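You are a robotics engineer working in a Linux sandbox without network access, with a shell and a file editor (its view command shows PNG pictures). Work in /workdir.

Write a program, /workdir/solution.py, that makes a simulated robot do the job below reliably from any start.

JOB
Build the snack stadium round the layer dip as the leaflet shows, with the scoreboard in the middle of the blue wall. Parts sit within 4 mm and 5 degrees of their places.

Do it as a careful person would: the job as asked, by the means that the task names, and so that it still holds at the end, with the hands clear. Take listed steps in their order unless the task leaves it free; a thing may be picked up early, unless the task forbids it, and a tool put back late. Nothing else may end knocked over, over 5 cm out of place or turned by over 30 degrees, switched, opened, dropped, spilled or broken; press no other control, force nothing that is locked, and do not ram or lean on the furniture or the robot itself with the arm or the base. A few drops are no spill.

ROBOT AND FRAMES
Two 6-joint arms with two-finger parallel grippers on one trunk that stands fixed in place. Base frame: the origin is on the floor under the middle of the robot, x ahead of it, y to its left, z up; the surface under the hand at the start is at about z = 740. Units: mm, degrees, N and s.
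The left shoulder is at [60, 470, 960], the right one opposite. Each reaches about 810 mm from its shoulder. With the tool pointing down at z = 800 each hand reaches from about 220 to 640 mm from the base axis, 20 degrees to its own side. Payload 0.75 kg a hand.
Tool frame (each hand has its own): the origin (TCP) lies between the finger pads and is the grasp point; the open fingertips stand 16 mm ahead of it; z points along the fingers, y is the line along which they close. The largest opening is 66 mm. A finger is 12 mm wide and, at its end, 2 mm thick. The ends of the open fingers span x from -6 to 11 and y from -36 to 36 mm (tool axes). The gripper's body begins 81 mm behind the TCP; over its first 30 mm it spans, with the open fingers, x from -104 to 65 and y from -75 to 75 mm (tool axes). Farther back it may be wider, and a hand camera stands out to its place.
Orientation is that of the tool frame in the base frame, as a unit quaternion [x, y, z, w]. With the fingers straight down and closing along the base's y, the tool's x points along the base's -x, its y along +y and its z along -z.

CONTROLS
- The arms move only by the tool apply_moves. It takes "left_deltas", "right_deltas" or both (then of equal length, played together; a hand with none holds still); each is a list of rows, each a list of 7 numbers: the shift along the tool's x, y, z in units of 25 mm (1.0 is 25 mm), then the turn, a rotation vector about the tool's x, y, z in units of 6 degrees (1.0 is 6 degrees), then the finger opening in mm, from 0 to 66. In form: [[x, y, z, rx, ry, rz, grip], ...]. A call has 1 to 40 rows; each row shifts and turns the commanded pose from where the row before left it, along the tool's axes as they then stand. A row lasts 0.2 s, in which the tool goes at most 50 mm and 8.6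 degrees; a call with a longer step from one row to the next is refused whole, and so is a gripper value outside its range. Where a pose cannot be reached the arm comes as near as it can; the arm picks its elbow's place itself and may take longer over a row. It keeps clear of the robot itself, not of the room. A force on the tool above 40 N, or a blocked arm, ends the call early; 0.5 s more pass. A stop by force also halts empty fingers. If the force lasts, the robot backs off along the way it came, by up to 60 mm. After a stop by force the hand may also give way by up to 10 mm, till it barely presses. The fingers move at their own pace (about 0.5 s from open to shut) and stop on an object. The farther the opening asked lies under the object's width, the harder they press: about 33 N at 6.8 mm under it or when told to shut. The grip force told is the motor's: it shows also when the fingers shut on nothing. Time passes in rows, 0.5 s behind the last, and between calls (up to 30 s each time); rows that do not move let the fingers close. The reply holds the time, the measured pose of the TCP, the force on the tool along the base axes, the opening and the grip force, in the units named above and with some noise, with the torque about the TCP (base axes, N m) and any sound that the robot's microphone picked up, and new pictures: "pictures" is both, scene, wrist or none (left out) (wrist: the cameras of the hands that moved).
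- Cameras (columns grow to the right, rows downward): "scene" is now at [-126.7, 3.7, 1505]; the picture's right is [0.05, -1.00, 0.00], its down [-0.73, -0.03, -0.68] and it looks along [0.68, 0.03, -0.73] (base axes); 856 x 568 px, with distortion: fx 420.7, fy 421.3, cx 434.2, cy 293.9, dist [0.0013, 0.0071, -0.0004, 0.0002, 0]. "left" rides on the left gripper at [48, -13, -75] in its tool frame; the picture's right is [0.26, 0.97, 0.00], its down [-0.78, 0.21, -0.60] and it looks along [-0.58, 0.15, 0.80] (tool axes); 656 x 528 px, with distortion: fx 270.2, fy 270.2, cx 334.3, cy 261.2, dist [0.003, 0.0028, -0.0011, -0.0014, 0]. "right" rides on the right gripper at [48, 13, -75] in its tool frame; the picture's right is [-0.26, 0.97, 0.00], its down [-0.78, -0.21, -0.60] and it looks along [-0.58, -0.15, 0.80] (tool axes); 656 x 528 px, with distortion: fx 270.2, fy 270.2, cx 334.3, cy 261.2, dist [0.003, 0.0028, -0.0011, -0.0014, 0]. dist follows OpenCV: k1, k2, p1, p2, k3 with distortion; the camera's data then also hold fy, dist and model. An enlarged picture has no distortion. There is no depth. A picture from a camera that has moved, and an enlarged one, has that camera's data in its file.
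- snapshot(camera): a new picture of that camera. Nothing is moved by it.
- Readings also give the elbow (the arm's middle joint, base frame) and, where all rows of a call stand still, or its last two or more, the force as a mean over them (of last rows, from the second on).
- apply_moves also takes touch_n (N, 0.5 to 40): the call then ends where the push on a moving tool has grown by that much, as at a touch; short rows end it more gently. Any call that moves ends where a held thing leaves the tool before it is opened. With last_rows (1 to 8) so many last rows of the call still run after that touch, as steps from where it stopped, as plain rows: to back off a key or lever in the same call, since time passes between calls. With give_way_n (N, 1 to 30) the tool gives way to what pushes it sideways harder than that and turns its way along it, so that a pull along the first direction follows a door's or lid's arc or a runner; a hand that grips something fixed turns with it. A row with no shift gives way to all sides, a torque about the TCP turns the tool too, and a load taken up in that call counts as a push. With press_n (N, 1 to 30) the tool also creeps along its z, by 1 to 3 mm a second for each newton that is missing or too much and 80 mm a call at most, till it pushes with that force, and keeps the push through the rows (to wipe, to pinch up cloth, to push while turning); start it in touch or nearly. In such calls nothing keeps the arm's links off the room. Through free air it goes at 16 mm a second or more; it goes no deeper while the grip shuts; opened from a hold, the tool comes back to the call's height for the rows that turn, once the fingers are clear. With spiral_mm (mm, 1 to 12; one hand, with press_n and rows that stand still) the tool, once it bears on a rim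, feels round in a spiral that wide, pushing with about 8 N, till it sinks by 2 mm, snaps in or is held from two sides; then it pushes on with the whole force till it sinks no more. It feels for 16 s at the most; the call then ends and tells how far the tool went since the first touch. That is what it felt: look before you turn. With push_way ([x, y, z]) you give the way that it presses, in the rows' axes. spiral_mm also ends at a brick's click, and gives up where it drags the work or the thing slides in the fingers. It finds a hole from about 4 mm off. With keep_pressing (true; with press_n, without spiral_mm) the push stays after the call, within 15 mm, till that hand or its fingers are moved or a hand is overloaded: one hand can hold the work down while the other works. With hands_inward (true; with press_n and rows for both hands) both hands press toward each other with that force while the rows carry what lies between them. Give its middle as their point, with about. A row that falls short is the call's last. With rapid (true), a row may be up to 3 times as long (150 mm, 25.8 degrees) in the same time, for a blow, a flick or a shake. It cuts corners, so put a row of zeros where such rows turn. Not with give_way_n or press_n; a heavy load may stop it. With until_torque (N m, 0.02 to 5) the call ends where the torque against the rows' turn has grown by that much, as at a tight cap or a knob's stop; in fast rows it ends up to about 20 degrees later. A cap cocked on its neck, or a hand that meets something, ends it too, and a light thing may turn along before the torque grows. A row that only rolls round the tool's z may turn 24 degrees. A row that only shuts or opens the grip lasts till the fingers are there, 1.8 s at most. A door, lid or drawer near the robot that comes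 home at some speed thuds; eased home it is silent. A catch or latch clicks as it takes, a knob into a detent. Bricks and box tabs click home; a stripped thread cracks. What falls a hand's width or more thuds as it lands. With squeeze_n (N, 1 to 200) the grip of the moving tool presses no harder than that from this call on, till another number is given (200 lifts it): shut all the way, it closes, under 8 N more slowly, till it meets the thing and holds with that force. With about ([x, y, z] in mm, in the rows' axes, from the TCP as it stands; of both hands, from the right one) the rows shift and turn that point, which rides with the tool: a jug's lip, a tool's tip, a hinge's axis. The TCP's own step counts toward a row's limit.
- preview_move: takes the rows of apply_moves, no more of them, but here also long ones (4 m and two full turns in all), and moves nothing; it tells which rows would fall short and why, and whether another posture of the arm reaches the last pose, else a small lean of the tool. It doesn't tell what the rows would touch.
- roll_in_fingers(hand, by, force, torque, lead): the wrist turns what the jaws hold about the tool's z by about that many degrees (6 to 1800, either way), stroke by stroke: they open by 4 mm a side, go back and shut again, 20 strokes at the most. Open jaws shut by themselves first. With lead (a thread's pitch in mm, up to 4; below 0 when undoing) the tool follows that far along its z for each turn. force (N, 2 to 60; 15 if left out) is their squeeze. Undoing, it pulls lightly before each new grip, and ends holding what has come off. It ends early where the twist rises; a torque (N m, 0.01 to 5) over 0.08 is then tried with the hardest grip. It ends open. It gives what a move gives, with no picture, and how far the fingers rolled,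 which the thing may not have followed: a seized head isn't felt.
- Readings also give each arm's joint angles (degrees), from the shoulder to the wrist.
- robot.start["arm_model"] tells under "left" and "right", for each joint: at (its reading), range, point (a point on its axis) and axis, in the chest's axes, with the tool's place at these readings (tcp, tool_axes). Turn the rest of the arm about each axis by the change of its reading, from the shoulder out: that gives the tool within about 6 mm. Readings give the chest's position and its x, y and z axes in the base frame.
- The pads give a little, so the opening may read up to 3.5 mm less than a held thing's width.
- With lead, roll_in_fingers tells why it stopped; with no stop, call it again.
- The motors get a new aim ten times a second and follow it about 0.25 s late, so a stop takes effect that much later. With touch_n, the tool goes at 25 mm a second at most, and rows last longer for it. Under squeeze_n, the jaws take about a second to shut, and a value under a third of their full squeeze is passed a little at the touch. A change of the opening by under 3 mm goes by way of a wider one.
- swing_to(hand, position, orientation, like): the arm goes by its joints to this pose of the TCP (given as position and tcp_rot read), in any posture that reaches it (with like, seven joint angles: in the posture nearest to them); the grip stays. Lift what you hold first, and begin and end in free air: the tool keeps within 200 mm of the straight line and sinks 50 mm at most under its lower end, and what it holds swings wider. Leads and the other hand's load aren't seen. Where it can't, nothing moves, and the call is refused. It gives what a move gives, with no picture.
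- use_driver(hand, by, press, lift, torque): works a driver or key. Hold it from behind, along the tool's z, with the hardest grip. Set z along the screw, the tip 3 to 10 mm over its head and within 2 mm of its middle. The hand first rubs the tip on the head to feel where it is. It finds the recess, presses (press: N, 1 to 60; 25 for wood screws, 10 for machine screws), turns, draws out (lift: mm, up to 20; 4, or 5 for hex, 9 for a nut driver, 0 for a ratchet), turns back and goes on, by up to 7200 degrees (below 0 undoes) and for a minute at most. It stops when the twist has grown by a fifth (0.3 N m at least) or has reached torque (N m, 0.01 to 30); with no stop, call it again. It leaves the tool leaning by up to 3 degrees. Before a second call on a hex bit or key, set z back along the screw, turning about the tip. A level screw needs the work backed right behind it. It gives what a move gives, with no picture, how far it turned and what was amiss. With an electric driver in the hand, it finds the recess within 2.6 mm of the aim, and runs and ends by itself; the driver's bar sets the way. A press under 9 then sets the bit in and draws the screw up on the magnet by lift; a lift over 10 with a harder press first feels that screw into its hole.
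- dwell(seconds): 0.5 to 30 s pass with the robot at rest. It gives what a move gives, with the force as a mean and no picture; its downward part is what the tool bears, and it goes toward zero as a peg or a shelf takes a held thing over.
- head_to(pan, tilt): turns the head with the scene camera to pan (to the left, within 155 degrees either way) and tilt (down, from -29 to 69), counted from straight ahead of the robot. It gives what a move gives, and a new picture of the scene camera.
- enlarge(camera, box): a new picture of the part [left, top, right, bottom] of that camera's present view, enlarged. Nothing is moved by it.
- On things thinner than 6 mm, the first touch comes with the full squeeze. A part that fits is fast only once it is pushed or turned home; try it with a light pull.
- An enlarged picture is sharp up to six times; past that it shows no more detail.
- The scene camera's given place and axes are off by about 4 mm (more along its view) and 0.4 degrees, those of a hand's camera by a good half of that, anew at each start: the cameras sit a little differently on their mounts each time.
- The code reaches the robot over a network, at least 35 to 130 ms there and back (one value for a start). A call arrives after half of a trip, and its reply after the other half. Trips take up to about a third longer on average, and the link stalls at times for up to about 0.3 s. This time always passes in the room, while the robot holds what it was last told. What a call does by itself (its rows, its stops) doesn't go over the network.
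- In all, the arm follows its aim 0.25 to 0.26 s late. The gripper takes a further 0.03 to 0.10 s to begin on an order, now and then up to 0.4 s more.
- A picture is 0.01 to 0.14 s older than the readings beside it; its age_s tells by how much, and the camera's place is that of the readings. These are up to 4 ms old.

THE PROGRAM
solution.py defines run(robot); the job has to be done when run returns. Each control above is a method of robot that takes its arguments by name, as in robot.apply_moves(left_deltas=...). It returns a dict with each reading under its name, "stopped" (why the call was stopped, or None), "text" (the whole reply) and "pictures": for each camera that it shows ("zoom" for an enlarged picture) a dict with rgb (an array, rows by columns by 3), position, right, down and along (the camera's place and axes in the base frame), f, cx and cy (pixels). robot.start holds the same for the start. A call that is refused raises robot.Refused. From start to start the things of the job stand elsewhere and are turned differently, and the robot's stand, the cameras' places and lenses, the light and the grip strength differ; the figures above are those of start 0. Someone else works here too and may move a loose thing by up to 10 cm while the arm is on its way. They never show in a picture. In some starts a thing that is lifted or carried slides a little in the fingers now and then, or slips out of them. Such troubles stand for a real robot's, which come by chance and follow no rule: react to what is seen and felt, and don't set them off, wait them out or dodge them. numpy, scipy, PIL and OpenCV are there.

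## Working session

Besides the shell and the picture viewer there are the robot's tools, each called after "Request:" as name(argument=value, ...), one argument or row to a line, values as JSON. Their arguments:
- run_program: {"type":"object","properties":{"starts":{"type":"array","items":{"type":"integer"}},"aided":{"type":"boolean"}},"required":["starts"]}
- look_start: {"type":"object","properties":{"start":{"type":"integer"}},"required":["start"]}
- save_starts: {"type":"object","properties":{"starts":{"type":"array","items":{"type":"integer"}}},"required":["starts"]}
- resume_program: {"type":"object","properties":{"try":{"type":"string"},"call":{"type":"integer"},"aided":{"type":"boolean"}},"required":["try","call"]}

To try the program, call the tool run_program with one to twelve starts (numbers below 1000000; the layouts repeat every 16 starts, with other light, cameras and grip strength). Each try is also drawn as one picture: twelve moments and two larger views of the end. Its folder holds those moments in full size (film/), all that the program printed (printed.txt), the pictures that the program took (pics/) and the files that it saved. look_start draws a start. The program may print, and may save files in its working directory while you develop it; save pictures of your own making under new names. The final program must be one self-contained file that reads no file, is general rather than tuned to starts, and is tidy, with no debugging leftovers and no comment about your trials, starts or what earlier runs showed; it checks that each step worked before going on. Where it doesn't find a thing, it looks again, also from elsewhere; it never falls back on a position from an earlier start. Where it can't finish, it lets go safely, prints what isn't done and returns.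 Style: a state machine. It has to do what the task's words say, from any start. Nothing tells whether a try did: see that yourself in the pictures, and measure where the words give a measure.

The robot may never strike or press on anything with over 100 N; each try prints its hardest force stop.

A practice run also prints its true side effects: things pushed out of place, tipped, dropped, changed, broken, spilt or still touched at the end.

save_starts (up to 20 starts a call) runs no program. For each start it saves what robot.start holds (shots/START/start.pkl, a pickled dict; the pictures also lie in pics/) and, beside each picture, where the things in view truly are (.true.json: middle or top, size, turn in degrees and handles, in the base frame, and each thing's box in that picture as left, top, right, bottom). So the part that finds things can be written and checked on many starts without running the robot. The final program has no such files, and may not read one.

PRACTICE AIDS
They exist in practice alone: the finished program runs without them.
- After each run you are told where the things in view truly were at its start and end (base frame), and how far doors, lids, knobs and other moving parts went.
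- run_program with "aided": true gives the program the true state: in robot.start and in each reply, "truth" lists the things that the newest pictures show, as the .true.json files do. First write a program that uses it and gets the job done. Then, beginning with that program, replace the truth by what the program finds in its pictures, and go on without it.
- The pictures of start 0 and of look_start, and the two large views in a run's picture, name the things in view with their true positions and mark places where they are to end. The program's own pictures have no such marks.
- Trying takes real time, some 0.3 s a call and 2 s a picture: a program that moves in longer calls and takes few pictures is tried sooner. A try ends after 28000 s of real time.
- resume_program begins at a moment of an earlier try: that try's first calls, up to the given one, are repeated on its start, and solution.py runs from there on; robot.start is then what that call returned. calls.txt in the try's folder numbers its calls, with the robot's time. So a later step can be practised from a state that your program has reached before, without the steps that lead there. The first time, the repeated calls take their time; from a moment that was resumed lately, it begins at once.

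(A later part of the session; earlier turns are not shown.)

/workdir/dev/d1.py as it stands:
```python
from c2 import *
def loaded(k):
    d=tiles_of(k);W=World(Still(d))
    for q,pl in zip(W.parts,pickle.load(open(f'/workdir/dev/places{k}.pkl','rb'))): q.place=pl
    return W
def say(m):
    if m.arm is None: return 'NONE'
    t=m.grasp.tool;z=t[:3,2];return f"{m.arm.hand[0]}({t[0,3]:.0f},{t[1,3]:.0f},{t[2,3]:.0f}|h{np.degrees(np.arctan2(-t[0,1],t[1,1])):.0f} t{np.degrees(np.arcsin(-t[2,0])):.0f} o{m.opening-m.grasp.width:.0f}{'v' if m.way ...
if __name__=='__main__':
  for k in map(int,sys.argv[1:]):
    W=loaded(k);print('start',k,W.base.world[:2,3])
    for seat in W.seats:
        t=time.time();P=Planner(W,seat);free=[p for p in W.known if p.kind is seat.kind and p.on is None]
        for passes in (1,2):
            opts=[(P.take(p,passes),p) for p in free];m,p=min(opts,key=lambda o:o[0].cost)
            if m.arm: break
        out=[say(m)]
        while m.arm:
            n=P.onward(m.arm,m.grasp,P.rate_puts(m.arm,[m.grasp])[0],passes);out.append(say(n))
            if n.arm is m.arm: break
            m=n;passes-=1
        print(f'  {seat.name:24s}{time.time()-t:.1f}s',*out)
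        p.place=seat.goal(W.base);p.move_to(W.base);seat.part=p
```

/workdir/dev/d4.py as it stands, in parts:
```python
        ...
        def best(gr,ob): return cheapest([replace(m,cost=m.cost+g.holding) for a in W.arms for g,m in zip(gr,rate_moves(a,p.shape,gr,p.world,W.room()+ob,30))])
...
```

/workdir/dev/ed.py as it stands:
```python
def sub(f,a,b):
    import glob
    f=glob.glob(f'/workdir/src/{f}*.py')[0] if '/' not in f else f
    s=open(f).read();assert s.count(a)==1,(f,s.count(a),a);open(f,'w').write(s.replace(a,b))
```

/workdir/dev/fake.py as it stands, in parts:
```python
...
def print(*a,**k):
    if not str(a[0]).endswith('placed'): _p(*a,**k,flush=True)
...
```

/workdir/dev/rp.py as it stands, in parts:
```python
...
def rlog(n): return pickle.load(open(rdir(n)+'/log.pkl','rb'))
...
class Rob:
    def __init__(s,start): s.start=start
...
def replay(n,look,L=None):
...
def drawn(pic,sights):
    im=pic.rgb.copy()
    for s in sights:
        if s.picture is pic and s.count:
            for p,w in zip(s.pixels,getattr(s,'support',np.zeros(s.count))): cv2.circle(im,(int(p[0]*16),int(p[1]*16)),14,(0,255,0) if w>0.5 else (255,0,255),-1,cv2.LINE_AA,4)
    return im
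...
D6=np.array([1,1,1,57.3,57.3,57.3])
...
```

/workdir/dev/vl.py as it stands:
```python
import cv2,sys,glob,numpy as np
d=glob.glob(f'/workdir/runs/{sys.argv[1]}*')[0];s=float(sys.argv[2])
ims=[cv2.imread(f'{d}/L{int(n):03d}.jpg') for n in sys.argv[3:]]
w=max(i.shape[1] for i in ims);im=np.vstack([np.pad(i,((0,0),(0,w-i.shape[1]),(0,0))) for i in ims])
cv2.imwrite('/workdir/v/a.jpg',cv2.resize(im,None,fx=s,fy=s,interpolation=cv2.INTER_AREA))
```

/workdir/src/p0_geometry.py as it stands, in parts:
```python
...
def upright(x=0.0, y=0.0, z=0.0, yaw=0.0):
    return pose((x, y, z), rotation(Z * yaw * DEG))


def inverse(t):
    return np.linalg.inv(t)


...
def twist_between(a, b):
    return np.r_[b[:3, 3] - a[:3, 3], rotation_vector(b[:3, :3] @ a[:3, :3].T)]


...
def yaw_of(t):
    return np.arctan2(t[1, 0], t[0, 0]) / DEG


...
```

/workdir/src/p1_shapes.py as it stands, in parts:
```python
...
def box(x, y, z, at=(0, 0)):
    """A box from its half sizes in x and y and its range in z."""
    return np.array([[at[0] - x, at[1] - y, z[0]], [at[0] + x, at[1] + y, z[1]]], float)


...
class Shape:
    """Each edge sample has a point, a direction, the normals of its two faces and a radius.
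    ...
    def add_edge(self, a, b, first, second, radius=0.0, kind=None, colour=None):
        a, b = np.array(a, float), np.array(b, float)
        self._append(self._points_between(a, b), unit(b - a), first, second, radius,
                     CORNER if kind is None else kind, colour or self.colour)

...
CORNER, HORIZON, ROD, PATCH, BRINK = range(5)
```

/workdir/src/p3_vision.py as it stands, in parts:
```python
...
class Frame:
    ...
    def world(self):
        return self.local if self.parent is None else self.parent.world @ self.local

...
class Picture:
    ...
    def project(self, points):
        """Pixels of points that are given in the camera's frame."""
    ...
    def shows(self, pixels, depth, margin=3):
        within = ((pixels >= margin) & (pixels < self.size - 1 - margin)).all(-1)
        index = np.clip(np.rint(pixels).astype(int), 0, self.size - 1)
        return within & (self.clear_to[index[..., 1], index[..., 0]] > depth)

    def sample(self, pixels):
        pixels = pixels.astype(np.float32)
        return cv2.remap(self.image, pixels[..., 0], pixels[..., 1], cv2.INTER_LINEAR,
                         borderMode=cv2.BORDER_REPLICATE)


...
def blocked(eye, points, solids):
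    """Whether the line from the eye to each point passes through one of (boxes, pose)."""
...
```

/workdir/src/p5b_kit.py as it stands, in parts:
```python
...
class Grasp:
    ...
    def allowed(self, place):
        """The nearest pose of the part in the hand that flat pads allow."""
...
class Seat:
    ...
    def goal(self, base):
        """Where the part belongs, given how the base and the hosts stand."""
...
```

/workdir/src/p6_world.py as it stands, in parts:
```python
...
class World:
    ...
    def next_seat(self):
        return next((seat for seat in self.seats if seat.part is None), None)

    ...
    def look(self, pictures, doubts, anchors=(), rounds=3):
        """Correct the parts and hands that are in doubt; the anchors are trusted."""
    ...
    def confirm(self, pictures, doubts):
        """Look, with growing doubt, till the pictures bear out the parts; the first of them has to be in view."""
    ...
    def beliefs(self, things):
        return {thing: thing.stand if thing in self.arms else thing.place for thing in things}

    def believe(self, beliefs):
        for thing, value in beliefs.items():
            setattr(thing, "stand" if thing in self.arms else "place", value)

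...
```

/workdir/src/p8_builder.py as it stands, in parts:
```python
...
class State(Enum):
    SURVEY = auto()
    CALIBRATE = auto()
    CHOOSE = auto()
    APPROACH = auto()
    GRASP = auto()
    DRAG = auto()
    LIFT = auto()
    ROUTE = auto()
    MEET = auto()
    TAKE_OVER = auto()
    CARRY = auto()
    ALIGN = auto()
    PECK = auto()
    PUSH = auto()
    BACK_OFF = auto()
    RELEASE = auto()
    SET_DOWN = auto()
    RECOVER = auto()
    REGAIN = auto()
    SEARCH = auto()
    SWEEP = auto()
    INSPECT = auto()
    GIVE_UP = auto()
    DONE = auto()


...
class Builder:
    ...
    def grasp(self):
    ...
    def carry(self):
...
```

```bash
cd /workdir; cat dev/ov.sh; dev/ov.sh 022_start{38,42,34,20,43,29} | cut -c1-420; grep -A150 "ERRAND white tray" runs/022_start43/log.txt | grep -E "^    L|>>>|route|PECK|PUSH" | sed -E 's/\| [lr]\[.*ERR/ERR/' | cut -c1-200 | head -44
```

```text
#!/bin/bash
for d in "$@"; do echo "== $d"; awk '/^ERRAND/{printf "\n%s %s %s: ",$2,$3,$4} /^  (PECK|PUSH|BACK_OFF|RELEASE|MEET|SET_DOWN|DRAG|RECOVER)/{printf "%s%s ",substr($1,1,4),($1=="PECK"?"("last")":"")} /^    L/{last=$NF} / n0 S/{printf "."; last=$NF}' /workdir/runs/$d/log.txt | sed -E 's/\[[^]]*\]//; s/ cpu[0-9]+//'; echo; done
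== 022_start38

corner post->aside: SET_ 
dip dish[ 351.: ...PECK(a0.33) PUSH RELE 
blue tray[ 536.: .....PECK(a0.76) PUSH RELE 
red tray[ 468.: ....PECK(a0.47) PUSH RELE 
white tray[ 619.: MEET .PECK(a0.43) PUSH RELE 
black tray[ 617.: ..PECK(a0.47) PUSH RELE 
goal post->left: .....PECK(a0.26) PUSH RELE 
goal post->right: ..................PECK(a0.32) PUSH RELE 
corner post->far: ..........PECK(a0.35) PUSH RELE 
corner post->aside: SET_ 
corner post->far: ..............PECK(a0.38) PUSH RELE 
corner post->near: ............PECK(a0.59) PUSH RELE 
corner post->near: ..................PECK(a0.57) PUSH RELE 
blue wall->blue: .......PECK(a0.39) PUSH RELE 
red wall->red: .PECK(a0.59) PUSH RELE 
white wall->left: PECK(a0.77) PUSH RELE 
white wall->right: MEET ..PECK(a0.39) PUSH RELE 
scoreboard->scoreboard: ...PECK(a0.38) PUSH RELE 
pennant->left pennant: .............PECK(a0.33) PUSH RELE 
pennant->right pennant: MEET .................PECK(a0.47) PUSH RELE 
== 022_start42

corner post->aside: SET_ 
base->drag: DRAG 
scoreboard->aside: SET_ 
corner post->aside: SET_ 
dip dish[ 342.: ..............PECK(a0.49) PUSH RELE 
blue tray[ 518.: ...............PECK(a0.78) BACK ......PECK(a0.73) PUSH RELE 
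red tray[ 444.: ...PECK(a0.33) PUSH RELE 
white tray[ 605.: ...PECK(a0.18) PUSH RELE 
black tray[ 622.: PECK(a0.27) PUSH RELE 
goal post->left: PECK(a0.49) PUSH RELE 
goal post->right: MEET ...PECK(a0.16) PUSH RELE 
corner post->far: ...............PECK(a0.60) PUSH RELE 
corner post[ 282.: .PECK(a0.78) PUSH RELE 
corner post->near: ..................PECK(a0.56) PUSH RELE 
corner post->near: .PECK(a0.65) PUSH RELE 
blue wall->blue: MEET .PECK(a0.49) PUSH RELE 
red wall->red: ..PECK(a0.67) PUSH RELE 
white wall->left: ...PECK(a0.46) PUSH BACK PECK(a0.58) BACK ...PECK(a0.74) BACK ..PECK(a0.56) PUSH RELE RECO 
white wall->left: ...PECK(a0.35) PUSH BACK PECK(a0.55) PUSH RELE 
white wall->right: MEET .......PECK(a0.53) PUSH RELE 
scoreboard->scoreboard: MEET .PECK(a0.27) PUSH RELE 
pennant->left pennant: ............................PECK(a0.39) PUSH RELE 
pennant->right pennant: MEET ...............PECK(a0.25) PUSH RELE 
== 022_start34

base->drag: DRAG 
corner post->aside: SET_ 
scoreboard->aside: SET_ 
dip dish[ 341.: .PECK(a0.53) PUSH RELE 
blue tray[ 551.: .....PECK(a0.57) PUSH RELE 
red tray[ 461.: .....PECK(a0.44) PUSH RELE 
white tray[ 618.: ......PECK(a0.45) PUSH RELE 
black tray[ 626.: RECO 
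black tray[ 605.: .......PECK(a0.40) PUSH RELE 
goal post->left: .........PECK(a0.27) PUSH RELE 
goal post->right: MEET ..........PECK(a0.71) PUSH RELE 
corner post->far: ..............................PECK(a2.32) PUSH RELE 
corner post->far: ......................PECK(a0.28) PUSH RELE 
corner post->aside: SET_ 
corner post->near: ..PECK(a0.28) PUSH RELE 
corner post->near: ........PECK(a0.73) PUSH RELE 
blue wall->blue: MEET ...PECK(a0.29) PUSH RELE 
red wall->red: MEET RECO 
red wall->red: ..........PECK(a0.47) PUSH RELE 
white wall->left: .....PECK(a0.49) BACK .PECK(a0.62) PUSH RELE 
white wall->right: MEET ....PECK(a0.71) PUSH RELE 
scoreboard->scoreboard: .......PECK(a0.26) BACK .......RECO MEET ..PECK(a0.56) PUSH RELE 
pennant->left pennant: ...........................PECK(a0.66) BACK ....PECK(a0.73) PUSH RELE 
pennant->right pennant: MEET .........PECK(a0.14) PUSH RELE 
== 022_start20

corner post->aside: SET_ 
base->drag: DRAG 
corner post->aside: SET_ 
dip dish[ 353.: ...PECK(a0.65) PUSH RELE 
blue tray[ 532.: ..PECK(a0.45) PUSH RELE 
red tray[ 461.: ...PECK(a0.68) PUSH RELE 
white tray[ 613.: .PECK(a0.53) PUSH RELE 
black tray[ 620.: ......PECK(a0.41) PUSH RELE 
goal post->left: ..PECK(a0.73) PUSH BACK MEET ......PECK(a0.78) PUSH RELE 
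goal post->right: ....PECK(a0.56) PUSH RELE 
corner post->far: .................PECK(a0.64) PUSH RELE 
corner post->far: ...PECK(a0.38) PUSH RELE 
corner post->aside: SET_ 
corner post->near: .....PECK(a0.40) PUSH RELE 
corner post->near: ...PECK(a0.30) PUSH RELE 
blue wall->blue: MEET ..PECK(a0.65) PUSH RELE 
red wall->red: ..............PECK(a0.49) PUSH RELE 
white wall->left: ...PECK(a0.28) BACK ...PECK(a0.15) BACK ........PECK(a0.22) BACK .....PECK(a0.37) PUSH RELE 
white wall->right: MEET .PECK(a0.74) PUSH RELE 
holder->drag: DRAG 
scoreboard->aside: SET_ 
scoreboard->scoreboard: .PECK(a0.74) PUSH RELE RECO 
scoreboard->scoreboard: .....PECK(a0.56) PUSH RELE 
pennant->left pennant: ..................PECK(a0.09) PUSH RELE 
pennant->right pennant: .....PECK(a0.26) PUSH RELE 
== 022_start43

base->drag: DRAG 
corner post->aside: SET_ 
dip dish[ 320.: .PECK(a0.23) PUSH RELE 
blue tray[ 532.: ..PECK(a0.58) PUSH RELE 
red tray[ 442.: PECK(a0.68) BACK ..PECK(a0.74) PUSH RELE 
white tray[ 616.: MEET .PECK(a0.34) BACK ....PECK(a0.35) BACK ...........PECK(a0.55) BACK ..........PECK(a0.49) BACK ......PECK(a0.35) BACK ...PECK(a0.35) BACK ...PECK(a2.59) BACK RECO ........PECK(a0.29) PUSH RELE 
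black tray[ 619.: ..PECK(a0.49) PUSH RELE 
goal post->left: .PECK(a0.51) PUSH RELE 
goal post->right: MEET ..PECK(a0.21) PUSH RELE 
corner post->far: .............PECK(a0.77) BACK ...........PECK(a0.71) BACK ..................PECK(a0.27) BACK ............PECK(a0.73) BACK ...............PECK(a0.55) PUSH RELE 
corner post->aside: SET_ 
corner post->far: ..PECK(a0.53) PUSH RELE 
corner post->near: ...PECK(a0.79) BACK .......................PECK(a0.53) PUSH RELE 
corner post->near: PECK(a0.49) PUSH RELE 
blue wall->blue: MEET ..PECK(a0.19) PUSH RELE 
red wall->red: ....PECK(a0.73) PUSH RELE 
white wall->left: .PECK(a0.60) PUSH RELE 
white wall->right: MEET ......PECK(a0.71) PUSH RELE 
scoreboard->scoreboard: .....PECK(a0.70) PUSH RELE 
pennant->left pennant: .............PECK(a0.51) PUSH RELE 
pennant->right pennant: MEET .................PECK(a0.51) PUSH RELE 
== 022_start29

corner post->aside: SET_ 
corner post->aside: SET_ 
base->drag: DRAG 
holder->drag: DRAG 
scoreboard->aside: SET_ 
dip dish[ 363.: .PECK(a0.20) PUSH RELE 
blue tray[ 540.: ...PECK(a0.63) BACK ...PECK(a0.57) BACK ...PECK(a0.78) PUSH RELE 
red tray[ 391.: ...PECK(a0.52) PUSH RELE 
white tray[ 607.: .PECK(a0.27) BACK .....PECK(a0.43) BACK ..PECK(a0.60) BACK ..........PECK(a0.56) BACK .....PECK(a0.41) PUSH RELE 
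black tray[ 614.: .PECK(a0.29) PUSH RELE 
goal post->left: ....PECK(a0.23) PUSH RELE 
goal post->right: MEET ......PECK(a0.51) PUSH RELE 
corner post->far: ....PECK(a0.24) PUSH RELE 
corner post->far: ......PECK(a0.38) PUSH RELE 
corner post->aside: SET_ 
corner post[ 281.: ...................PECK(a0.54) PUSH RELE RECO RECO 
corner post->near: .....PECK(a0.45) PUSH RELE 
blue wall->blue: MEET ....PECK(a0.60) PUSH RELE 
red wall->red: .PECK(a0.62) PUSH RELE 
white wall->left: .....PECK(a0.68) BACK ..PECK(a0.56) PUSH RELE 
white wall->right: MEET ...PECK(a0.24) PUSH RELE 
scoreboard->scoreboard: .....PECK(a0.62) PUSH RELE 
pennant->left pennant: .....PECK(a0.65) PUSH RELE 
pennant->right pennant: MEET ............PECK(a0.44) PUSH RELE 
    L44 x1 0.1s white tra 0.99x100/0.82x213 [-0.9  0.2  0.6 -0.   0.1 -0. ] | r[ 0.6  0.2 -1.7]w62.1c[-0.  0. -0.] 
    L45 x1 0.1s white tra 0.98x99/0.86x175 [ 0.2  0.1  0.2 -0.  -0.1  0. ] | r[-0.3 -0.   0.3]w62.1c[-0.  0. -0.] 
    L46 x1 0.1s white tra 0.77x93/0.89x146 [-0.7  0.1 -0.3 -0.   0.3  0.4] | r[-0.   0.  -0.1]w45.4c[-0.1  0.   0. ] 
   route l(30,0,43|h180 t40 o16z)16.0 [348.7 -97.4 894.6]
    L47 x1 0.1s white tra 0.90x87/0.96x105 [ 0.4  0.3  0.8 -0.6  0.3 -0.1] | r[-0.6 -0.1  1.6]w45.4c[0.  0.1 0. ] 
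    L48 x1 0.1s white tra 0.73x88/0.89x93/0.96x105 [-0.  -0.1 -0.   0.1 -0.1  0.1] | l[-1.4 -1.   0.4]w62.1c[ 0.  0. -0.] | r[-0.5  0.   0.5]w45.4c[-0. -0.  0.] 
    L49 x1 0.1s white tra 0.70x74/0.88x91/0.97x87 [ 0.1 -0.   0.1  0.   0.3  0. ] | l[1.4 0.3 1.8]w62.1c[-0.   0.  -0.1] | r[-0.4  0.2  0.6]w45.4c[-0.  0.  0.] 
    L50 x1 0.1s white tra 0.80x92/0.98x122 [-1.4 -1.1 -1.3  0.4 -0.9  0.6] | l[-1.8  0.6 -0. ]w45.4c[-0.   0.  -0.1] 
   route l(30,0,43|h180 t40 o16v)1.5 [443.1  61.9 749. ]
    L51 x3 0.3s white tra 0.69x92/0.00x0 [ 1.3  1.8  0.7 -1.4  1.1 -0.8] | base 0.99x65/0.99x143 [-0.1 -0.   0.   0.   0.   0. ] ERR[  0.8  -0.9 138.9  -0.5  -1.4   1.4] 
    L52 x3 0.3s white tra 0.67x92/0.86x28 [-0.3 -1.  -0.6  0.9 -0.5  0.3] | base 0.99x50/1.00x100 [ 0.   0.2  0.   0.   0.  -0. ] ERR[ 0.7  1.3 23.8  0.5  0.7 -0.7] 
    L53 x3 0.4s white tra 0.64x92/0.98x18 [ 0.1  0.   0.1  0.   0.1 -0. ] | base 0.98x51/0.99x101 [-0.  0.  0.  0.  0. -0.] ERR[-1.1  2.3 20.1  0.6  0.6  0.1] h8.9 a0.34
  PECK call 272 t441 real 1059
    L54 x3 0.3s white tra 0.69x78/0.92x23 [-4.   0.   1.  -0.1 -3.   0.1] | base 0.88x54/0.99x95 [0.  0.1 0.  0.  0.  0. ] ERR[-2.4 -1.   8.8 -0.6  2.9  0. ] h-0.4 a2.74
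    L55 x3 0.4s white tra 0.69x92/0.84x24 [-2.4  0.3  0.3 -0.4 -1.9  0.1] | base 0.94x55/1.00x99 [-0.1 -0.1  0.   0.   0.  -0. ] ERR[-6.1  1.7 22.4 -0.   5.3  0.2] h15.0 a4.74
    L56 x3 0.4s white tra 0.59x92/0.98x1 [ 6.9 -0.9 -0.8  1.4  5.5  0.4] | base 0.94x50/0.99x107 [-0. -0.  0.  0.  0. -0.] ERR[ 4.7  4.4 17.7  1.7 -5.1 -0.8] h10.8 a4.64
    L57 x3 0.4s white tra 0.66x92/0.98x20 [-0.5  0.5 -0.6 -0.9 -0.7 -0.7] | base 0.99x51/0.99x99 [0.  0.1 0.  0.  0.  0. ] ERR[-1.2  2.2 21.5  0.6  1.3  1. ] h10.8 a1.49
    L58 x3 0.5s white tra 0.72x92/0.91x25 [-4.6  0.3  1.5 -0.3 -3.3  0.3] | base 0.97x53/0.98x100 [0. 0. 0. 0. 0. 0.] ERR[-5.5  3.5 22.8 -0.3  4.5 -0.1] h14.9 a4.03
  PECK call 291 t462 real 1104
    L59 x3 0.5s white tra 0.63x92/0.00x0 [-0.5 -0.3  0.2  0.5 -0.3  0.2] | base 0.76x51/1.00x106 [ 0.  -0.1  0.   0.   0.  -0. ] ERR[-0.5  0.2 13.2  0.2  0.5 -0.4] h1.7 a1.05
    L60 x3 0.4s white tra 0.61x92/0.00x0 [-2.3  0.1 -0.7 -0.3 -2.1 -0.2] | base 0.95x52/1.00x104 [ 0. -0.  0.  0.  0. -0.] ERR[-3.1  1.6 20.9  0.8  2.6  0.1] h11.5 a2.13
    L61 x3 0.7s white tra 0.62x92/0.99x2 [ 3.3 -0.7  0.8  1.   3.1  0.6] | base 0.95x52/0.98x110 [ 0.1 -0.7  0.   0.   0.  -0.1] ERR[ 1.7  1.8 16.1  1.3 -3.1 -0.8] h7.3 a1.94
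    L62 x3 0.4s white tra 0.65x92/0.26x5 [-2.   1.3  0.3 -1.4 -1.5 -1. ] | base 0.95x52/0.99x103 [-0.1  0.1  0.   0.   0.   0. ] ERR[-2.2  1.8 21.  -0.1  2.1  1.3] h10.8 a2.15
    L63 x3 0.4s white tra 0.69x92/0.00x0 [ 0.2 -3.9 -3.2  2.7 -1.   1.7] | base 0.95x48/0.99x105 [-0.  0.  0.  0.  0.  0.] ERR[ 1.   6.7 24.3  1.9  1.8 -2.9] h14.7 a4.01
  PECK call 319 t501 real 1176
    L64 x3 0.5s white tra 0.68x92/0.00x0 [ 6.2  1.8 -0.9 -2.3  5.3 -1.3] | base 0.85x44/0.99x111 [-0. -0.  0.  0.  0. -0.] ERR[ 3.2  1.6 12.  -1.4 -4.6  1.5] h4.6 a2.88
    L65 x3 0.4s white tra 0.58x92/0.00x0 [ 0.3  0.1  0.2  0.5  0.4 -0.2] | base 0.98x49/0.99x108 [ 0.1  0.   0.   0.   0.  -0. ] ERR[ 4.2  2.  21.1  0.6 -5.1  2.7] h13.7 a5.86
    L66 x3 0.6s white tra 0.60x92/0.99x18 [ 0.6  0.9  1.2 -0.3  1.1  0.1] | base 0.98x52/1.00x99 [-0.   0.1  0.   0.   0.   0. ] ERR[-2.7  2.4 22.6  0.6 -0.4  0.6] h11.1 a0.96
    L67 x3 0.5s white tra 0.69x92/0.85x24 [-5.5  0.2  1.4 -0.4 -4.1 -0. ] | base 0.97x56/1.00x99 [-0.  -0.1  0.   0.   0.  -0. ] ERR[-7.2  3.  25.7  0.3  3.7  0.7] h17.0 a4.42
    L68 x3 0.5s white tra 0.69x92/0.01x4 [-0.  -3.7 -2.   3.2 -0.8  1.8] | base 0.96x49/0.99x104 [-0. -0.  0.  0.  0.  0.] ERR[-0.   6.8 23.   2.4  1.  -3.4] h12.9 a4.93
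  PECK call 345 t536 real 1244
    L69 x3 0.6s white tra 0.74x92/0.00x0 [-3.2  2.5  2.  -1.2 -4.1 -0.8] | base 0.93x55/0.99x111 [ 0. -0.  0.  0.  0. -0.] ERR[-3.   0.3 15.  -1.   4.3  0.4] h7.1 a2.78
    L70 x3 0.3s white tra 0.72x92/0.00x0 [ 0.9  2.5  1.1 -2.5  1.1 -1.2] | base 0.94x55/1.00x104 [-0. -0.  0.  0.  0.  0.] ERR[-4.5 -1.  21.3 -0.9  3.4  4.2] h12.6 a6.53
    L71 x3 0.4s white tra 0.64x92/0.99x2 [-5.  -1.4 -1.7  1.  -4.8  0.7] | base 0.95x52/0.98x111 [-0. -0.  0.  0.  0. -0.] ERR[-3.2  2.7 22.5  1.1  5.  -0.9] h15.3 a2.65
   route l(31,-0,42|h-179 t29 o16v)3.4 [443.2  61.3 749. ]
    L72 x3 0.5s white tra 0.68x92/0.96x26 [ 8.3  0.5 -0.3 -0.8  6.9 -0.4] | base 0.98x92/0.98x163 [-0.  -0.1  0.   0.   0.  -0. ] ERR[  8.6  -1.4 135.9  -0.6  -7.    1. ] 
   route l(29,-0,43|h180 t36 o16v)1.6 [443.1  61.2 749. ]
    L73 x3 0.4s white tra 0.74x92/0.99x10 [ 0.   0.   0.1  0.1 -0.  -0. ] | base 0.99x72/0.98x152 [-0.   0.1  0.   0.   0.   0. ] ERR[  0.4  -0.9 142.5  -0.3   0.2  -0.2] 
    L74 x3 0.5s white tra 0.71x92/0.00x0 [-3.8 -0.5  1.3  1.  -2.7  0.7] | base 0.95x56/0.99x109 [ 0.1  0.1  0.   0.   0.  -0. ] ERR[-2.4  0.1 27.   0.7  2.7 -0.9] 
    L75 x3 0.4s white tra 0.63x92/0.95x1 [ 4.3 -0.1 -0.5  0.1  3.4 -0.1] | base 0.99x49/0.99x110 [-0.  -0.1  0.   0.   0.  -0. ] ERR[ 2.5  2.2 18.1  0.6 -2.6  0.1] h8.6 a2.56
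    L76 x3 0.3s white tra 0.70x92/0.00x0 [-2.7  1.   0.2 -1.3 -2.2 -0.7] | base 0.98x51/0.99x105 [0. 0. 0. 0. 0. 0.] ERR[-2.8  1.2 21.7 -0.3  2.9  1. ] h12.4 a2.74
    L77 x3 0.5s white tra 0.73x92/0.99x1 [-4.2 -1.5  0.1  1.5 -3.5  1.1] | base 0.92x54/0.98x110 [-0.  -0.1  0.   0.   0.   0. ] ERR[-4.7  5.2 23.9  1.6  4.  -1.9] h16.1 a3.76
  PECK call 381 t577 real 1327
    L78 x3 0.5s white tra 0.67x92/0.00x0 [ 3.6 -0.1  0.   0.3  3.1 -0.1] | base 0.92x56/0.99x114 [ 0.  0.  0.  0.  0. -0.] ERR[ 3.7  1.2 11.   0.6 -2.9  0.1] h1.7 a2.39
```

```bash
cd /workdir; python3 dev/vl.py 022_start43 0.9 53 56
```

```text
(no output)
```

View /workdir/v/a.jpg

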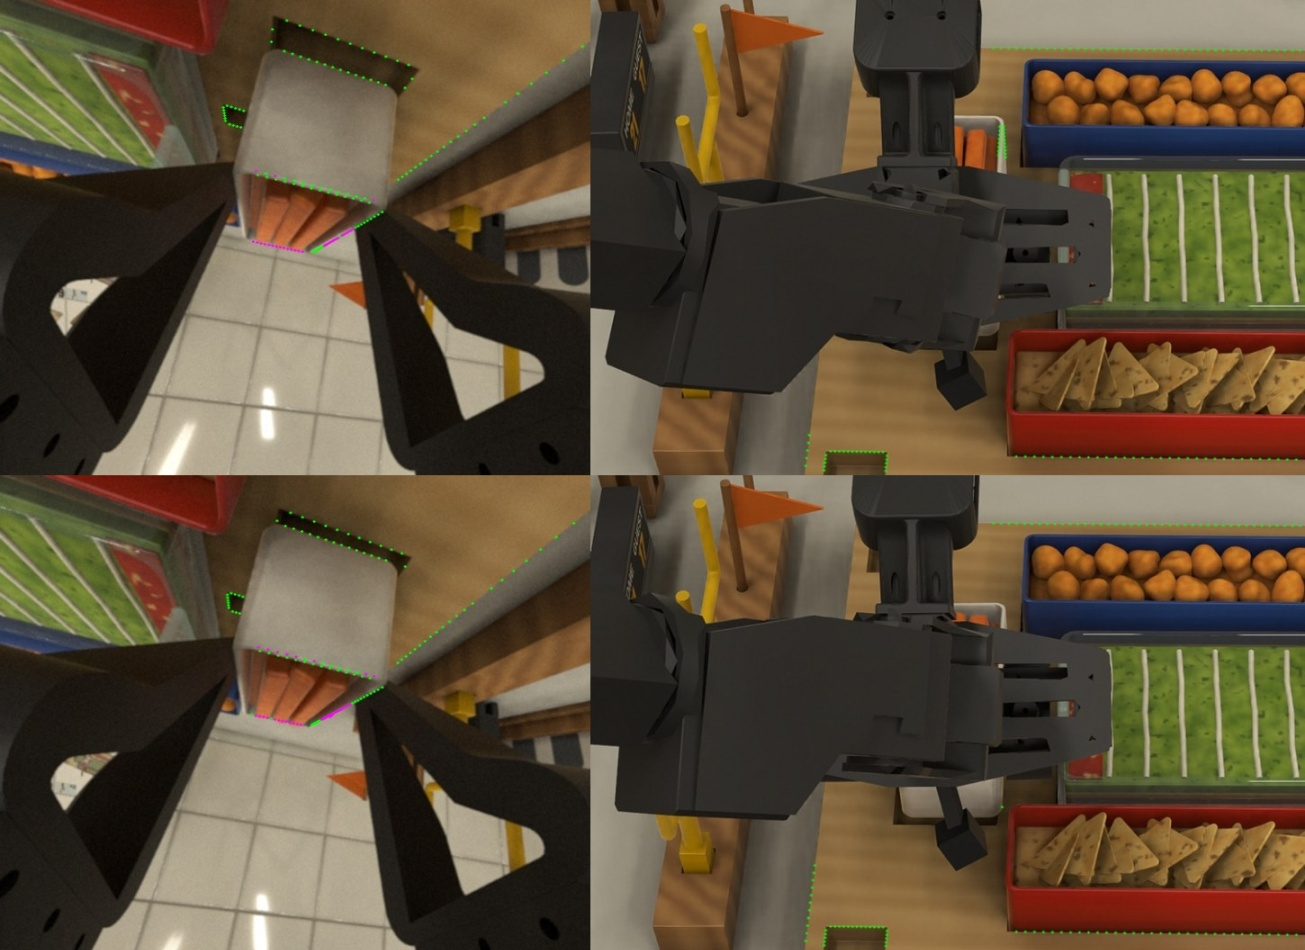

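```bash
cd /workdir; cat src/p1_shapes.py | sed -n 18,119p; grep -A22 "def tray_shape" src/p2_parts.py; grep -A62 "^class Sight" src/p3_vision.py
```

```text
    """The boxes that remain of a box when another is cut out of it."""
    if (hole[1] <= block[0]).any() or (hole[0] >= block[1]).any():
        return [block]
    pieces, rest = [], block.copy()
    for axis in (2, 1, 0):
        for side in (0, 1):
            if rest[0, axis] < hole[side, axis] < rest[1, axis]:
                piece = rest.copy()
                piece[1 - side, axis] = rest[side, axis] = hole[side, axis]
                pieces.append(piece)
    return pieces


class Shape:
    """Each edge sample has a point, a direction, the normals of its two faces and a radius.

    A badge is a point with a colour that tells the shape from others like it."""

    def __init__(self, colour, blocks=(), holes=(), radius=0.0, corner=0.0, step=2.5, keep=None):
        self.step = step
        self.colour = colour
        self.badge = None
        boxes = list(blocks)
        for hole in holes:
            boxes = [piece for block in boxes for piece in without(block, hole)]
        self.boxes = self.solid = np.array(boxes).reshape(-1, 2, 3)
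        self.point, self.along, self.first, self.second = np.zeros((4, 0, 3))
        self.radius, self.kind, self.paint = np.zeros(0), np.zeros(0, int), np.zeros(0, int)
        for block in [*blocks, *holes]:
            for axis in range(3):
                self._add_box_edges(block, axis, radius, corner, keep)

    def _add_box_edges(self, block, axis, radius, corner, keep):
        one, two = [a for a in range(3) if a != axis]
        radius, trim = (corner, radius) if axis == 2 else (radius, corner)
        for i, j in itertools.product((0, 1), repeat=2):
            ends = block.copy()
            ends[:, one], ends[:, two] = block[i, one], block[j, two]
            ends[:, axis] += (trim, -trim)
            points = self._points_between(*ends)
            signs = list(itertools.product((-1, 1), repeat=2))
            normals = [(s * np.eye(3)[one], t * np.eye(3)[two]) for s, t in signs]
            filled = np.array([inside(self.boxes, points - 0.05 * (a + b)) for a, b in normals])
            for full, (a, b) in zip(filled, normals):
                chosen = full & (filled.sum(0) == 1)
                if keep is not None:
                    chosen &= keep(points, axis)
                self._append(points[chosen], np.eye(3)[axis], a, b, radius, CORNER, self.colour)

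    def _points_between(self, a, b):
        count = max(1, round(np.linalg.norm(b - a) / self.step) - 1)
        return a + (b - a) * np.linspace(0, 1, count + 2)[1:-1, None]

    def _append(self, points, along, first, second, radius, kind, colour):
        ones = np.ones(len(points), int)
        self.point = np.vstack([self.point, points - radius * (first + second)])
        self.along = np.vstack([self.along, np.outer(ones, along)])
        self.first = np.vstack([self.first, np.outer(ones, first)])
        self.second = np.vstack([self.second, np.outer(ones, second)])
        self.radius = np.r_[self.radius, ones * radius]
        self.kind = np.r_[self.kind, ones * kind]
        self.paint = np.r_[self.paint, ones * list(COLOURS).index(colour)]

    def add_edge(self, a, b, first, second, radius=0.0, kind=None, colour=None):
        a, b = np.array(a, float), np.array(b, float)
        self._append(self._points_between(a, b), unit(b - a), first, second, radius,
                     CORNER if kind is None else kind, colour or self.colour)

    def add_rod(self, a, b, radius, colour=None):
        for start, end in ((a, b), (b, a)):
            self.add_edge(start, end, np.zeros(3), np.zeros(3), radius, ROD, colour)
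        ends = np.array([a, b], float)
        margin = radius * (1 - np.abs(unit(ends[1] - ends[0])))
        self.boxes = np.vstack([self.boxes, [[ends.min(0) - 0.7 * margin, ends.max(0) + 0.7 * margin]]])
        self.solid = np.vstack([self.solid, [[ends.min(0) - margin, ends.max(0) + margin]]])

    def add_ring(self, z, radius, at=(0, 0), face=1, inward=False):
        """The rim of a round end that faces up or down, or of a round hole."""
        for angle in np.arange(12) * np.pi / 6:
            out = np.array([np.cos(angle), np.sin(angle), 0])
            self._append((out * radius + (*at, z))[None], np.cross(Z, out), face * Z,
                         -out if inward else out, 0.0, BRINK if inward else CORNER, self.colour)

    def add_outline(self, corners, normal, colour=None, kind=None):
        """The border of a flat patch whose corners run anticlockwise round its normal."""
        corners = np.array(corners, float)
        for a, b in zip(corners, np.roll(corners, -1, 0)):
            self.add_edge(a, b, normal, unit(np.cross(b - a, normal)),
                          kind=PATCH if kind is None else kind, colour=colour)

    @property
    def bounds(self):
        return np.array([self.solid[:, 0].min(0), self.solid[:, 1].max(0)])

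    @property
    def corners(self):
        return np.array(list(itertools.product(*self.bounds.T)))


# Kinds of edges: between two faces, the same where only one face shows, along a round bar, round a flat patch, round a hollow.
CORNER, HORIZON, ROD, PATCH, BRINK = range(5)

def tray_shape(colour, half, filling=None):
    shape = Shape(colour, [box(half, 23, (0, 40.4))], radius=1.0, corner=4.0)
    shape.badge = filling and ((0, 0, 41), filling)
    for axis, s in itertools.product((X, Y), (-1, 1)):
        inner, along = np.array([half - 1.6, 21.4, 0]), X + Y - axis
        middle, run = s * axis * inner + 40.4 * Z, along * (inner - 3)
        shape.add_edge(middle - run, middle + run, Z, -s * axis, kind=HORIZON)
    return shape


def goal_shape():
    shape = Shape("yellow", [box(6, 6, (0, 32.4))], step=1.5)
    shape.add_rod((0, 0, 32.4), (0, 0, 75), 4.0)
    shape.add_rod((0, -25, 77.7), (0, 25, 77.7), 3.0)
    for s in (-1, 1):
        shape.add_rod((0, s * 28.2, 81), (0, s * 28.2, 124.7), 3.0)
        shape.add_ring(124.7, 3.0, at=(0, s * 28.2))
    return shape


def post_shape():
    corners = list(itertools.product((-8.45, 8.45), repeat=2))
    shape = Shape("walnut", [box(13, 13, (0, 12)), box(7, 7, (12, 79))] + [box(4.55, 4.55, (12, 81), at) for at in corners],
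class Sight:
    """One shape, at the pose of a frame, as one picture should show it."""

    def __init__(self, picture, shape, frame, covers=(), weight=1.0, most=260):
        self.picture, self.shape, self.frame, self.covers = picture, shape, frame, covers
        self.weight, self.most = weight, most
        self.count = 0
        self.agreement = 0.0

    def lay_out(self, solids):
        """Pick the samples that are in view, with their pixels and outward normals."""
        shape, picture, place = self.shape, self.picture, self.frame.world
        camera = picture.camera.world
        towards = unit(carry(inverse(place), camera[:3, 3]) - shape.point)
        facing = np.array([(shape.first * towards).sum(1), (shape.second * towards).sum(1)])
        corner = shape.kind <= HORIZON
        crease = corner & (facing > 0.06).all(0)
        seen = np.where(corner, crease | (facing[0] * facing[1] < 0), (shape.kind == ROD) | (facing[0] > 0.1))
        seen &= ~(crease & ((shape.radius > 1.6) | (shape.kind == HORIZON)))
        out = unit(np.cross(shape.along, towards))
        lead = np.where((corner & ~crease)[:, None], shape.first + shape.second, shape.second)
        out *= np.where((out * lead).sum(1) < 0, -1, 1)[:, None]
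        bulge = np.where(crease[:, None], (shape.first + shape.second) * 0.7071, out)
        points = carry(place, shape.point + bulge * shape.radius[:, None])
        local = carry(inverse(camera), points)
        pixels = picture.project(local)
        seen &= (local[:, 2] > 25) & picture.shows(pixels, local[:, 2]) & (np.abs((shape.along * towards).sum(1)) < 0.985)
        index = np.flatnonzero(seen)
        index = index[~blocked(camera[:3, 3], points[index], [*solids, *self.covers, *picture.covers, (shape.boxes, place)])]
        if len(index) > self.most:
            index = index[np.linspace(0, len(index) - 1, self.most).astype(int)]
        self.index, self.count = index, len(index)
        self.points, self.pixels, self.crease = points[index], pixels[index], crease[index]
        self.depth = local[index, 2:]
        steps = [(picture.project(local[index] + 0.1 * camera[axis, :3]) - self.pixels) / 0.1
                 for axis in range(3)]
        motion = np.stack(steps, -1)
        tangent = np.einsum("nij,nj->ni", motion, shape.along[index] @ place[:3, :3].T)
        self.reach = np.clip(np.linalg.norm(tangent, axis=1) * 1.2, 1.0, 4.0)
        self.tangent = unit(tangent)
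        normal = self.tangent[:, ::-1] * (1, -1)
        outward = np.einsum("nij,nj->ni", motion, out[index] @ place[:3, :3].T)
        self.normal = normal * np.where((normal * outward).sum(1) < 0, -1, 1)[:, None]
        self.gradient = np.einsum("ni,nij->nj", self.normal, motion)
        self.blur = np.hypot(1, SHAPE_DOUBT * np.linalg.norm(self.gradient, axis=1))[:, None]

    def jacobian(self, frames):
        """How the samples move along their normals with the free values of the frames."""
        blocks = []
        for frame in frames:
            sign = (frame in self.frame.chain) - (frame in self.picture.camera.chain)
            axes = np.eye(3) if frame.parent is None else frame.parent.world[:3, :3]
            moment = np.cross(self.points - frame.world[:3, 3], self.gradient)
            blocks.append(sign * np.hstack([self.gradient @ axes, moment @ axes]) @ frame.freedom)
        return np.hstack(blocks) if blocks else np.zeros((self.count, 0))

    def find_edges(self, width, most=4):
        """The likeliest edges along each sample's normal: their offsets and merits."""
        picture = self.picture
        steps = np.arange(-width - 4, width + 5)
        line = self.pixels[:, None] + steps[:, None] * self.normal[:, None]
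        aside = (self.tangent * self.reach[:, None])[:, None]
        profile = sum(picture.sample(line + k * aside) for k in np.linspace(-1, 1, 5)) / 5
```

```bash
cd /workdir/dev; export OMP_NUM_THREADS=1; grep -A16 "^def blocked" ../src/p3_vision.py; grep -A22 "def hide" ../src/p3_vision.py; head -30 ../src/p4b_gripper.py; cat > t.py <<'E'
from rp import *
B,P,D=replay('022_start43',53);W=B.world;p=next(iter(D));pic=P[0];sh=p.shape
cam=pic.camera.world;pts=carry(p.world,sh.point);loc=carry(inverse(cam),pts);px=pic.project(loc)
print(carry(inverse(p.world),cam[:3,3]))
for name,m in(('bottom',(sh.point[:,2]<2)&(sh.point[:,0]*np.sign(carry(inverse(p.world),cam[:3,3])[0])>47)),('vert',(np.abs(sh.along[:,2])>.9)&(sh.point[:,0]*np.sign(carry(inverse(p.world),cam[:3,3])[0])>40))):
    print(name,m.sum(),'depth',loc[m,2].min(),'shows',pic.shows(px[m],loc[m,2]).sum(),'blk cov',blocked(cam[:3,3],pts[m],pic.covers).sum(),'own',blocked(cam[:3,3],pts[m],[(sh.boxes,p.world)]).sum())
E
python3 t.py
```

```text
def blocked(eye, points, solids):
    """Whether the line from the eye to each point passes through one of (boxes, pose)."""
    result = np.zeros(len(points), bool)
    for boxes, place in solids:
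        into = inverse(place)
        origin = carry(into, eye)
        rays = carry(into, points) - origin
        rays = np.where(np.abs(rays) < 1e-9, 1e-9, rays)
        outer = np.array([[boxes[:, 0].min(0), boxes[:, 1].max(0)]])
        near = np.flatnonzero(~result & pierced(origin, rays, outer))
        if len(near):
            result[near] = pierced(origin, rays[near], boxes)
    return result


def pierced(origin, rays, boxes):
    low = (boxes[:, 0] + 0.15 - origin) / rays[:, None]
    def hide(self, pieces, margin, side=np.min):
        """Note how far the view is clear: to the near or the far side of convex pieces, each given by its corners."""
        depth = np.full_like(self.clear_to, np.inf)
        pieces = [carry(inverse(self.camera.world), corners) for corners in pieces]
        for points in sorted(pieces, key=lambda points: -side(points[:, 2])):
            front, back = points[points[:, 2] >= 4, None], points[points[:, 2] < 4]
            if len(front):
                cuts = front + (back - front) * (4 - front[..., 2:]) / (back - front)[..., 2:]
                points = np.vstack([front[:, 0], cuts.reshape(-1, 3)])
                pixels = np.clip(points[:, :2] / points[:, 2:] * self.focal + self.centre, -3e4, 3e4)
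                cv2.fillConvexPoly(depth, cv2.convexHull(np.rint(pixels).astype(np.int32)), side(points[:, 2]))
        size = 2 * int(margin) + 1
        self.clear_to = np.minimum(self.clear_to, cv2.erode(depth, np.ones((size, size), np.uint8)))

    def shows(self, pixels, depth, margin=3):
        within = ((pixels >= margin) & (pixels < self.size - 1 - margin)).all(-1)
        index = np.clip(np.rint(pixels).astype(int), 0, self.size - 1)
        return within & (self.clear_to[index[..., 1], index[..., 0]] > depth)

    def sample(self, pixels):
        pixels = pixels.astype(np.float32)
        return cv2.remap(self.image, pixels[..., 0], pixels[..., 1], cv2.INTER_LINEAR,
                         borderMode=cv2.BORDER_REPLICATE)
# ---------------------------------------------------------------------------
# The gripper's outline, in the tool's frame, and gaps between boxes
# ---------------------------------------------------------------------------

WIDEST = 66.0
FAR = 25.0

# Sections through a finger: z, its range in x, and its range in y outside the pad.
FINGER = np.array([[-80, -23, 21, 4, 40], [-65, -24, 23, 4, 33], [-57, -27, 29, 3.5, 30], [-50, -25, 28, 3, 28],
                   [-40, -20, 21, 2.5, 24], [-10, -11, 13.5, 0.5, 12], [16.5, -3, 7, 0, 2.5]])
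FINGER_CUTS = [-80, -57, -40, -28, -18, -10, -3, 4, 11, 16.5]


def corners_of(block):
    return np.array(list(itertools.product(*np.transpose(block))), float)


def finger_pieces(width):
    """Convex pieces of both fingers, each as the eight corners of a warped box."""
    return [np.array([(x, side * (width / 2 + y), z) for z, *spans in pair for x in spans[:2] for y in spans[2:]])
            for side in (-1, 1) for pair in zip(FINGER, FINGER[1:])]


def finger_boxes(width):
    back, front, inner, outer = (np.interp(FINGER_CUTS, FINGER[:, 0], column) for column in FINGER.T[1:])
    boxes = np.stack([np.column_stack([pick(x[:-1], x[1:]), pick(y[:-1], y[1:]) + width / 2, z]) for pick, x, y, z in
                      ((np.minimum, back, inner, FINGER_CUTS[:-1]), (np.maximum, front, outer, FINGER_CUTS[1:]))], 1)
    return np.vstack([boxes, np.sort(boxes * (1, -1, 1), 1)])


[108.77  11.32  69.2 ]
bottom 14 depth 73.04771872920335 shows 14 blk cov 0 own 14
vert 28 depth 66.84511903365907 shows 28 blk cov 0 own 28
```

```bash
cd /workdir/dev; export OMP_NUM_THREADS=1; grep -A8 "^def pierced" ../src/p3_vision.py; grep -n "radius=\|corner=" ../src/p2_parts.py | cut -c1-170; cp ../src/p3_vision.py /tmp/p3_old.py; cat > e.py <<'E'
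from ed import sub
sub('p3_','''        index = index[~blocked(camera[:3, 3], points[index], [*solids, *self.covers, *picture.covers, (shape.boxes, place)])]
''','''        sharp = np.where(corner[:, None], carry(place, shape.point + (shape.first + shape.second) * shape.radius[:, None]), points)
        index = index[~blocked(camera[:3, 3], sharp[index], [*solids, *self.covers, *picture.covers, (shape.boxes, place)])]
''')
E
python3 e.py; cat > t.py <<'E'
from rp import *
L=rlog('022_start43');ims=[]
for n in (52,53,54,55,56,57,58,63,64):
    B,P,D=replay('022_start43',n,L);W=B.world;p=next(iter(D))
    p.anchor=p.grasp.allowed(replay('022_start43',51,L)[0].world.parts[W.parts.index(p)].place)
    W.confirm(P,D);g=W.next_seat.goal(W.base);e=twist_between(np.eye(4),inverse(g)@p.world@upright(yaw=180*round(yaw_of(inverse(g)@p.world)/180)))*D6
    print(n,[f'{s.agreement:.2f}x{s.count}' for s in W.sights[:2]],'hold',(twist_between(inverse(p.grasp.tool),p.place)*D6).round(1),'err',e.round(1))
    if n==53: cv2.imwrite('/workdir/v/a.jpg',cv2.resize(drawn(P[0],W.sights)[:330,200:520,::-1],None,fx=2.4,fy=2.4))
E
python3 t.py
```

```text
def pierced(origin, rays, boxes):
    low = (boxes[:, 0] + 0.15 - origin) / rays[:, None]
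    high = (boxes[:, 1] - 0.15 - origin) / rays[:, None]
    enter, leave = np.minimum(low, high).max(2), np.maximum(low, high).min(2)
    end = 1 - 1.0 / np.linalg.norm(rays, axis=1)[:, None]
    return ((enter < leave) & (leave > 0) & (enter < end)).any(1)


class Sight:
60:    shape = Shape(colour, [box(half, 23, (0, 40.4))], radius=1.0, corner=4.0)
52 ['0.73x146', '0.82x30'] hold [-0.9 -0.2  0.3 -0.1 -0.6  0.2] err [ 0.9 -1.3 23.8 -0.5 -1.2 -0.7]
53 ['0.72x153', '0.99x20'] hold [-0.9 -0.2  0.2 -0.  -0.6  0.2] err [ 2.6 -2.3 20.3 -0.5 -1.2 -0. ]
54 ['0.64x140', '0.85x33'] hold [-3.9 -1.5  0.3  1.2 -3.1  0.4] err [ 7.5 -0.2  9.  -0.5 -3.1 -1. ]
55 ['0.73x153', '0.98x21'] hold [-1.4 -0.3  0.1  0.1 -1.   0.2] err [ 2.1 -2.5 19.9 -0.4 -1.7 -0.4]
56 ['0.68x142', '0.01x1'] hold [ 0.6 -0.7  0.3  0.4  0.7  0.6] err [-4.4 -4.4 17.5 -1.3  5.1 -0.7]
57 ['0.73x150', '0.97x22'] hold [-0.9 -0.3  0.2  0.  -0.5  0.2] err [ 2.7 -2.5 21.6 -0.3 -1.9  0.7]
58 ['0.78x154', '0.85x25'] hold [-4.4  0.4  1.  -0.8 -3.3 -1. ] err [ 5.7 -3.  22.8 -0.2 -4.6  1.1]
63 ['0.68x154', '0.00x0'] hold [-2.   0.  -0.2 -0.3 -1.5 -0.2] err [-3.  -3.4 20.8 -0.7  1.8 -0.2]
64 ['0.75x151', '0.00x0'] hold [-0.6 -0.1 -0.  -0.2  0.1 -0.1] err [-3.8 -0.  10.4  1.8  4.7  1.6]
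```

View /workdir/v/a.jpg

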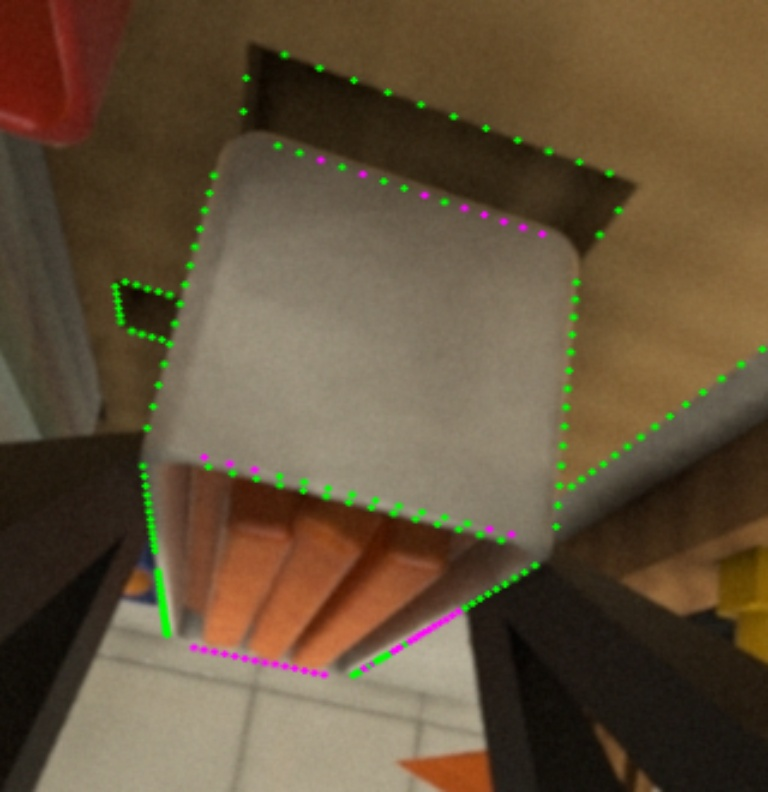

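```bash
cd /workdir/dev; export OMP_NUM_THREADS=1; cat >> rp.py <<'E'

import functools
World.__init__.__globals__['make_kinds']=functools.lru_cache(None)(make_kinds)
E
cat > t.py <<'E'
from rp import *
import random
random.seed(1);C=[]
for n in ('022_start43','022_start29','022_start42','022_start20','022_start38','022_start34'):
    L=rlog(n);c=[l['n'] for l in L['looks'] if 4<=l['doubts'][0][0]<=7 and l['state'] in('GRASP','CARRY','LIFT','RELEASE','TAKE_OVER')]
    for k in random.sample(c,7):
        B,P,D=replay(n,k,L);C.append((B.world,P,D,B.world.beliefs(D)))
def shp(colour,half,dl,dw,h,r,c,wall):
    half+=dl;w=23+dw
    shape = Shape(colour, [box(half, w, (0, h))], radius=r, corner=c)
    for axis, s in itertools.product((X, Y), (-1, 1)):
        inner, along = np.array([half - wall, w-wall, 0]), X + Y - axis
        middle, run = s * axis * inner + h * Z, along * (inner - 3)
        shape.add_edge(middle - run, middle + run, Z, -s * axis, kind=HORIZON)
    return shape
def score(v):
    S={c:shp(c,h,*v) for c,h in(('red',95),('blue',95),('white',50),('black',50))};A=[]
    for W,P,D,b in C:
        W.believe(b);p=next(iter(D));p.shape=S[p.name.split()[0]];W.look(P,D)
        A.append([(s.agreement*s.count,s.count) for s in (W.sights[0],W.sights[len(P)-1])])
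    A=np.array(A).sum(0);return A[:,0]/A[:,1]
v=np.array([0,0,40.4,1,4,1.6]);best=score(v);print(v,best.round(3))
for it in range(2):
  for i,st in enumerate((.4,.3,.6,.6,1,.4)):
    for s in(1,-1):
        ok=False
        while True:
            w=v.copy();w[i]+=s*st/(it+1);w[3]=max(w[3],0);r=score(w)
            if r.sum()>best.sum()+.002: v,best,ok=w,r,True;print(v,np.round(best*100,1),flush=True)
            else: break
        if ok: break
E
time python3 t.py
```

```text
[ 0.   0.  40.4  1.   4.   1.6] [0.86 0.84]
[ 0.   0.  40.4  0.4  4.   1.6] [86.7 84.1]
[ 0.   0.  40.4  0.4  5.   1.6] [87.3 84.7]
[ 0.   0.  40.4  0.4  5.   2. ] [87.2 86.6]
[ 0.   -0.15 40.4   0.4   5.    2.  ] [87.3 87. ]
[ 0.   -0.15 40.4   0.4   5.    1.8 ] [87.4 87.3]
real	1m59.315s
user	1m57.868s
sys	0m1.106s
```

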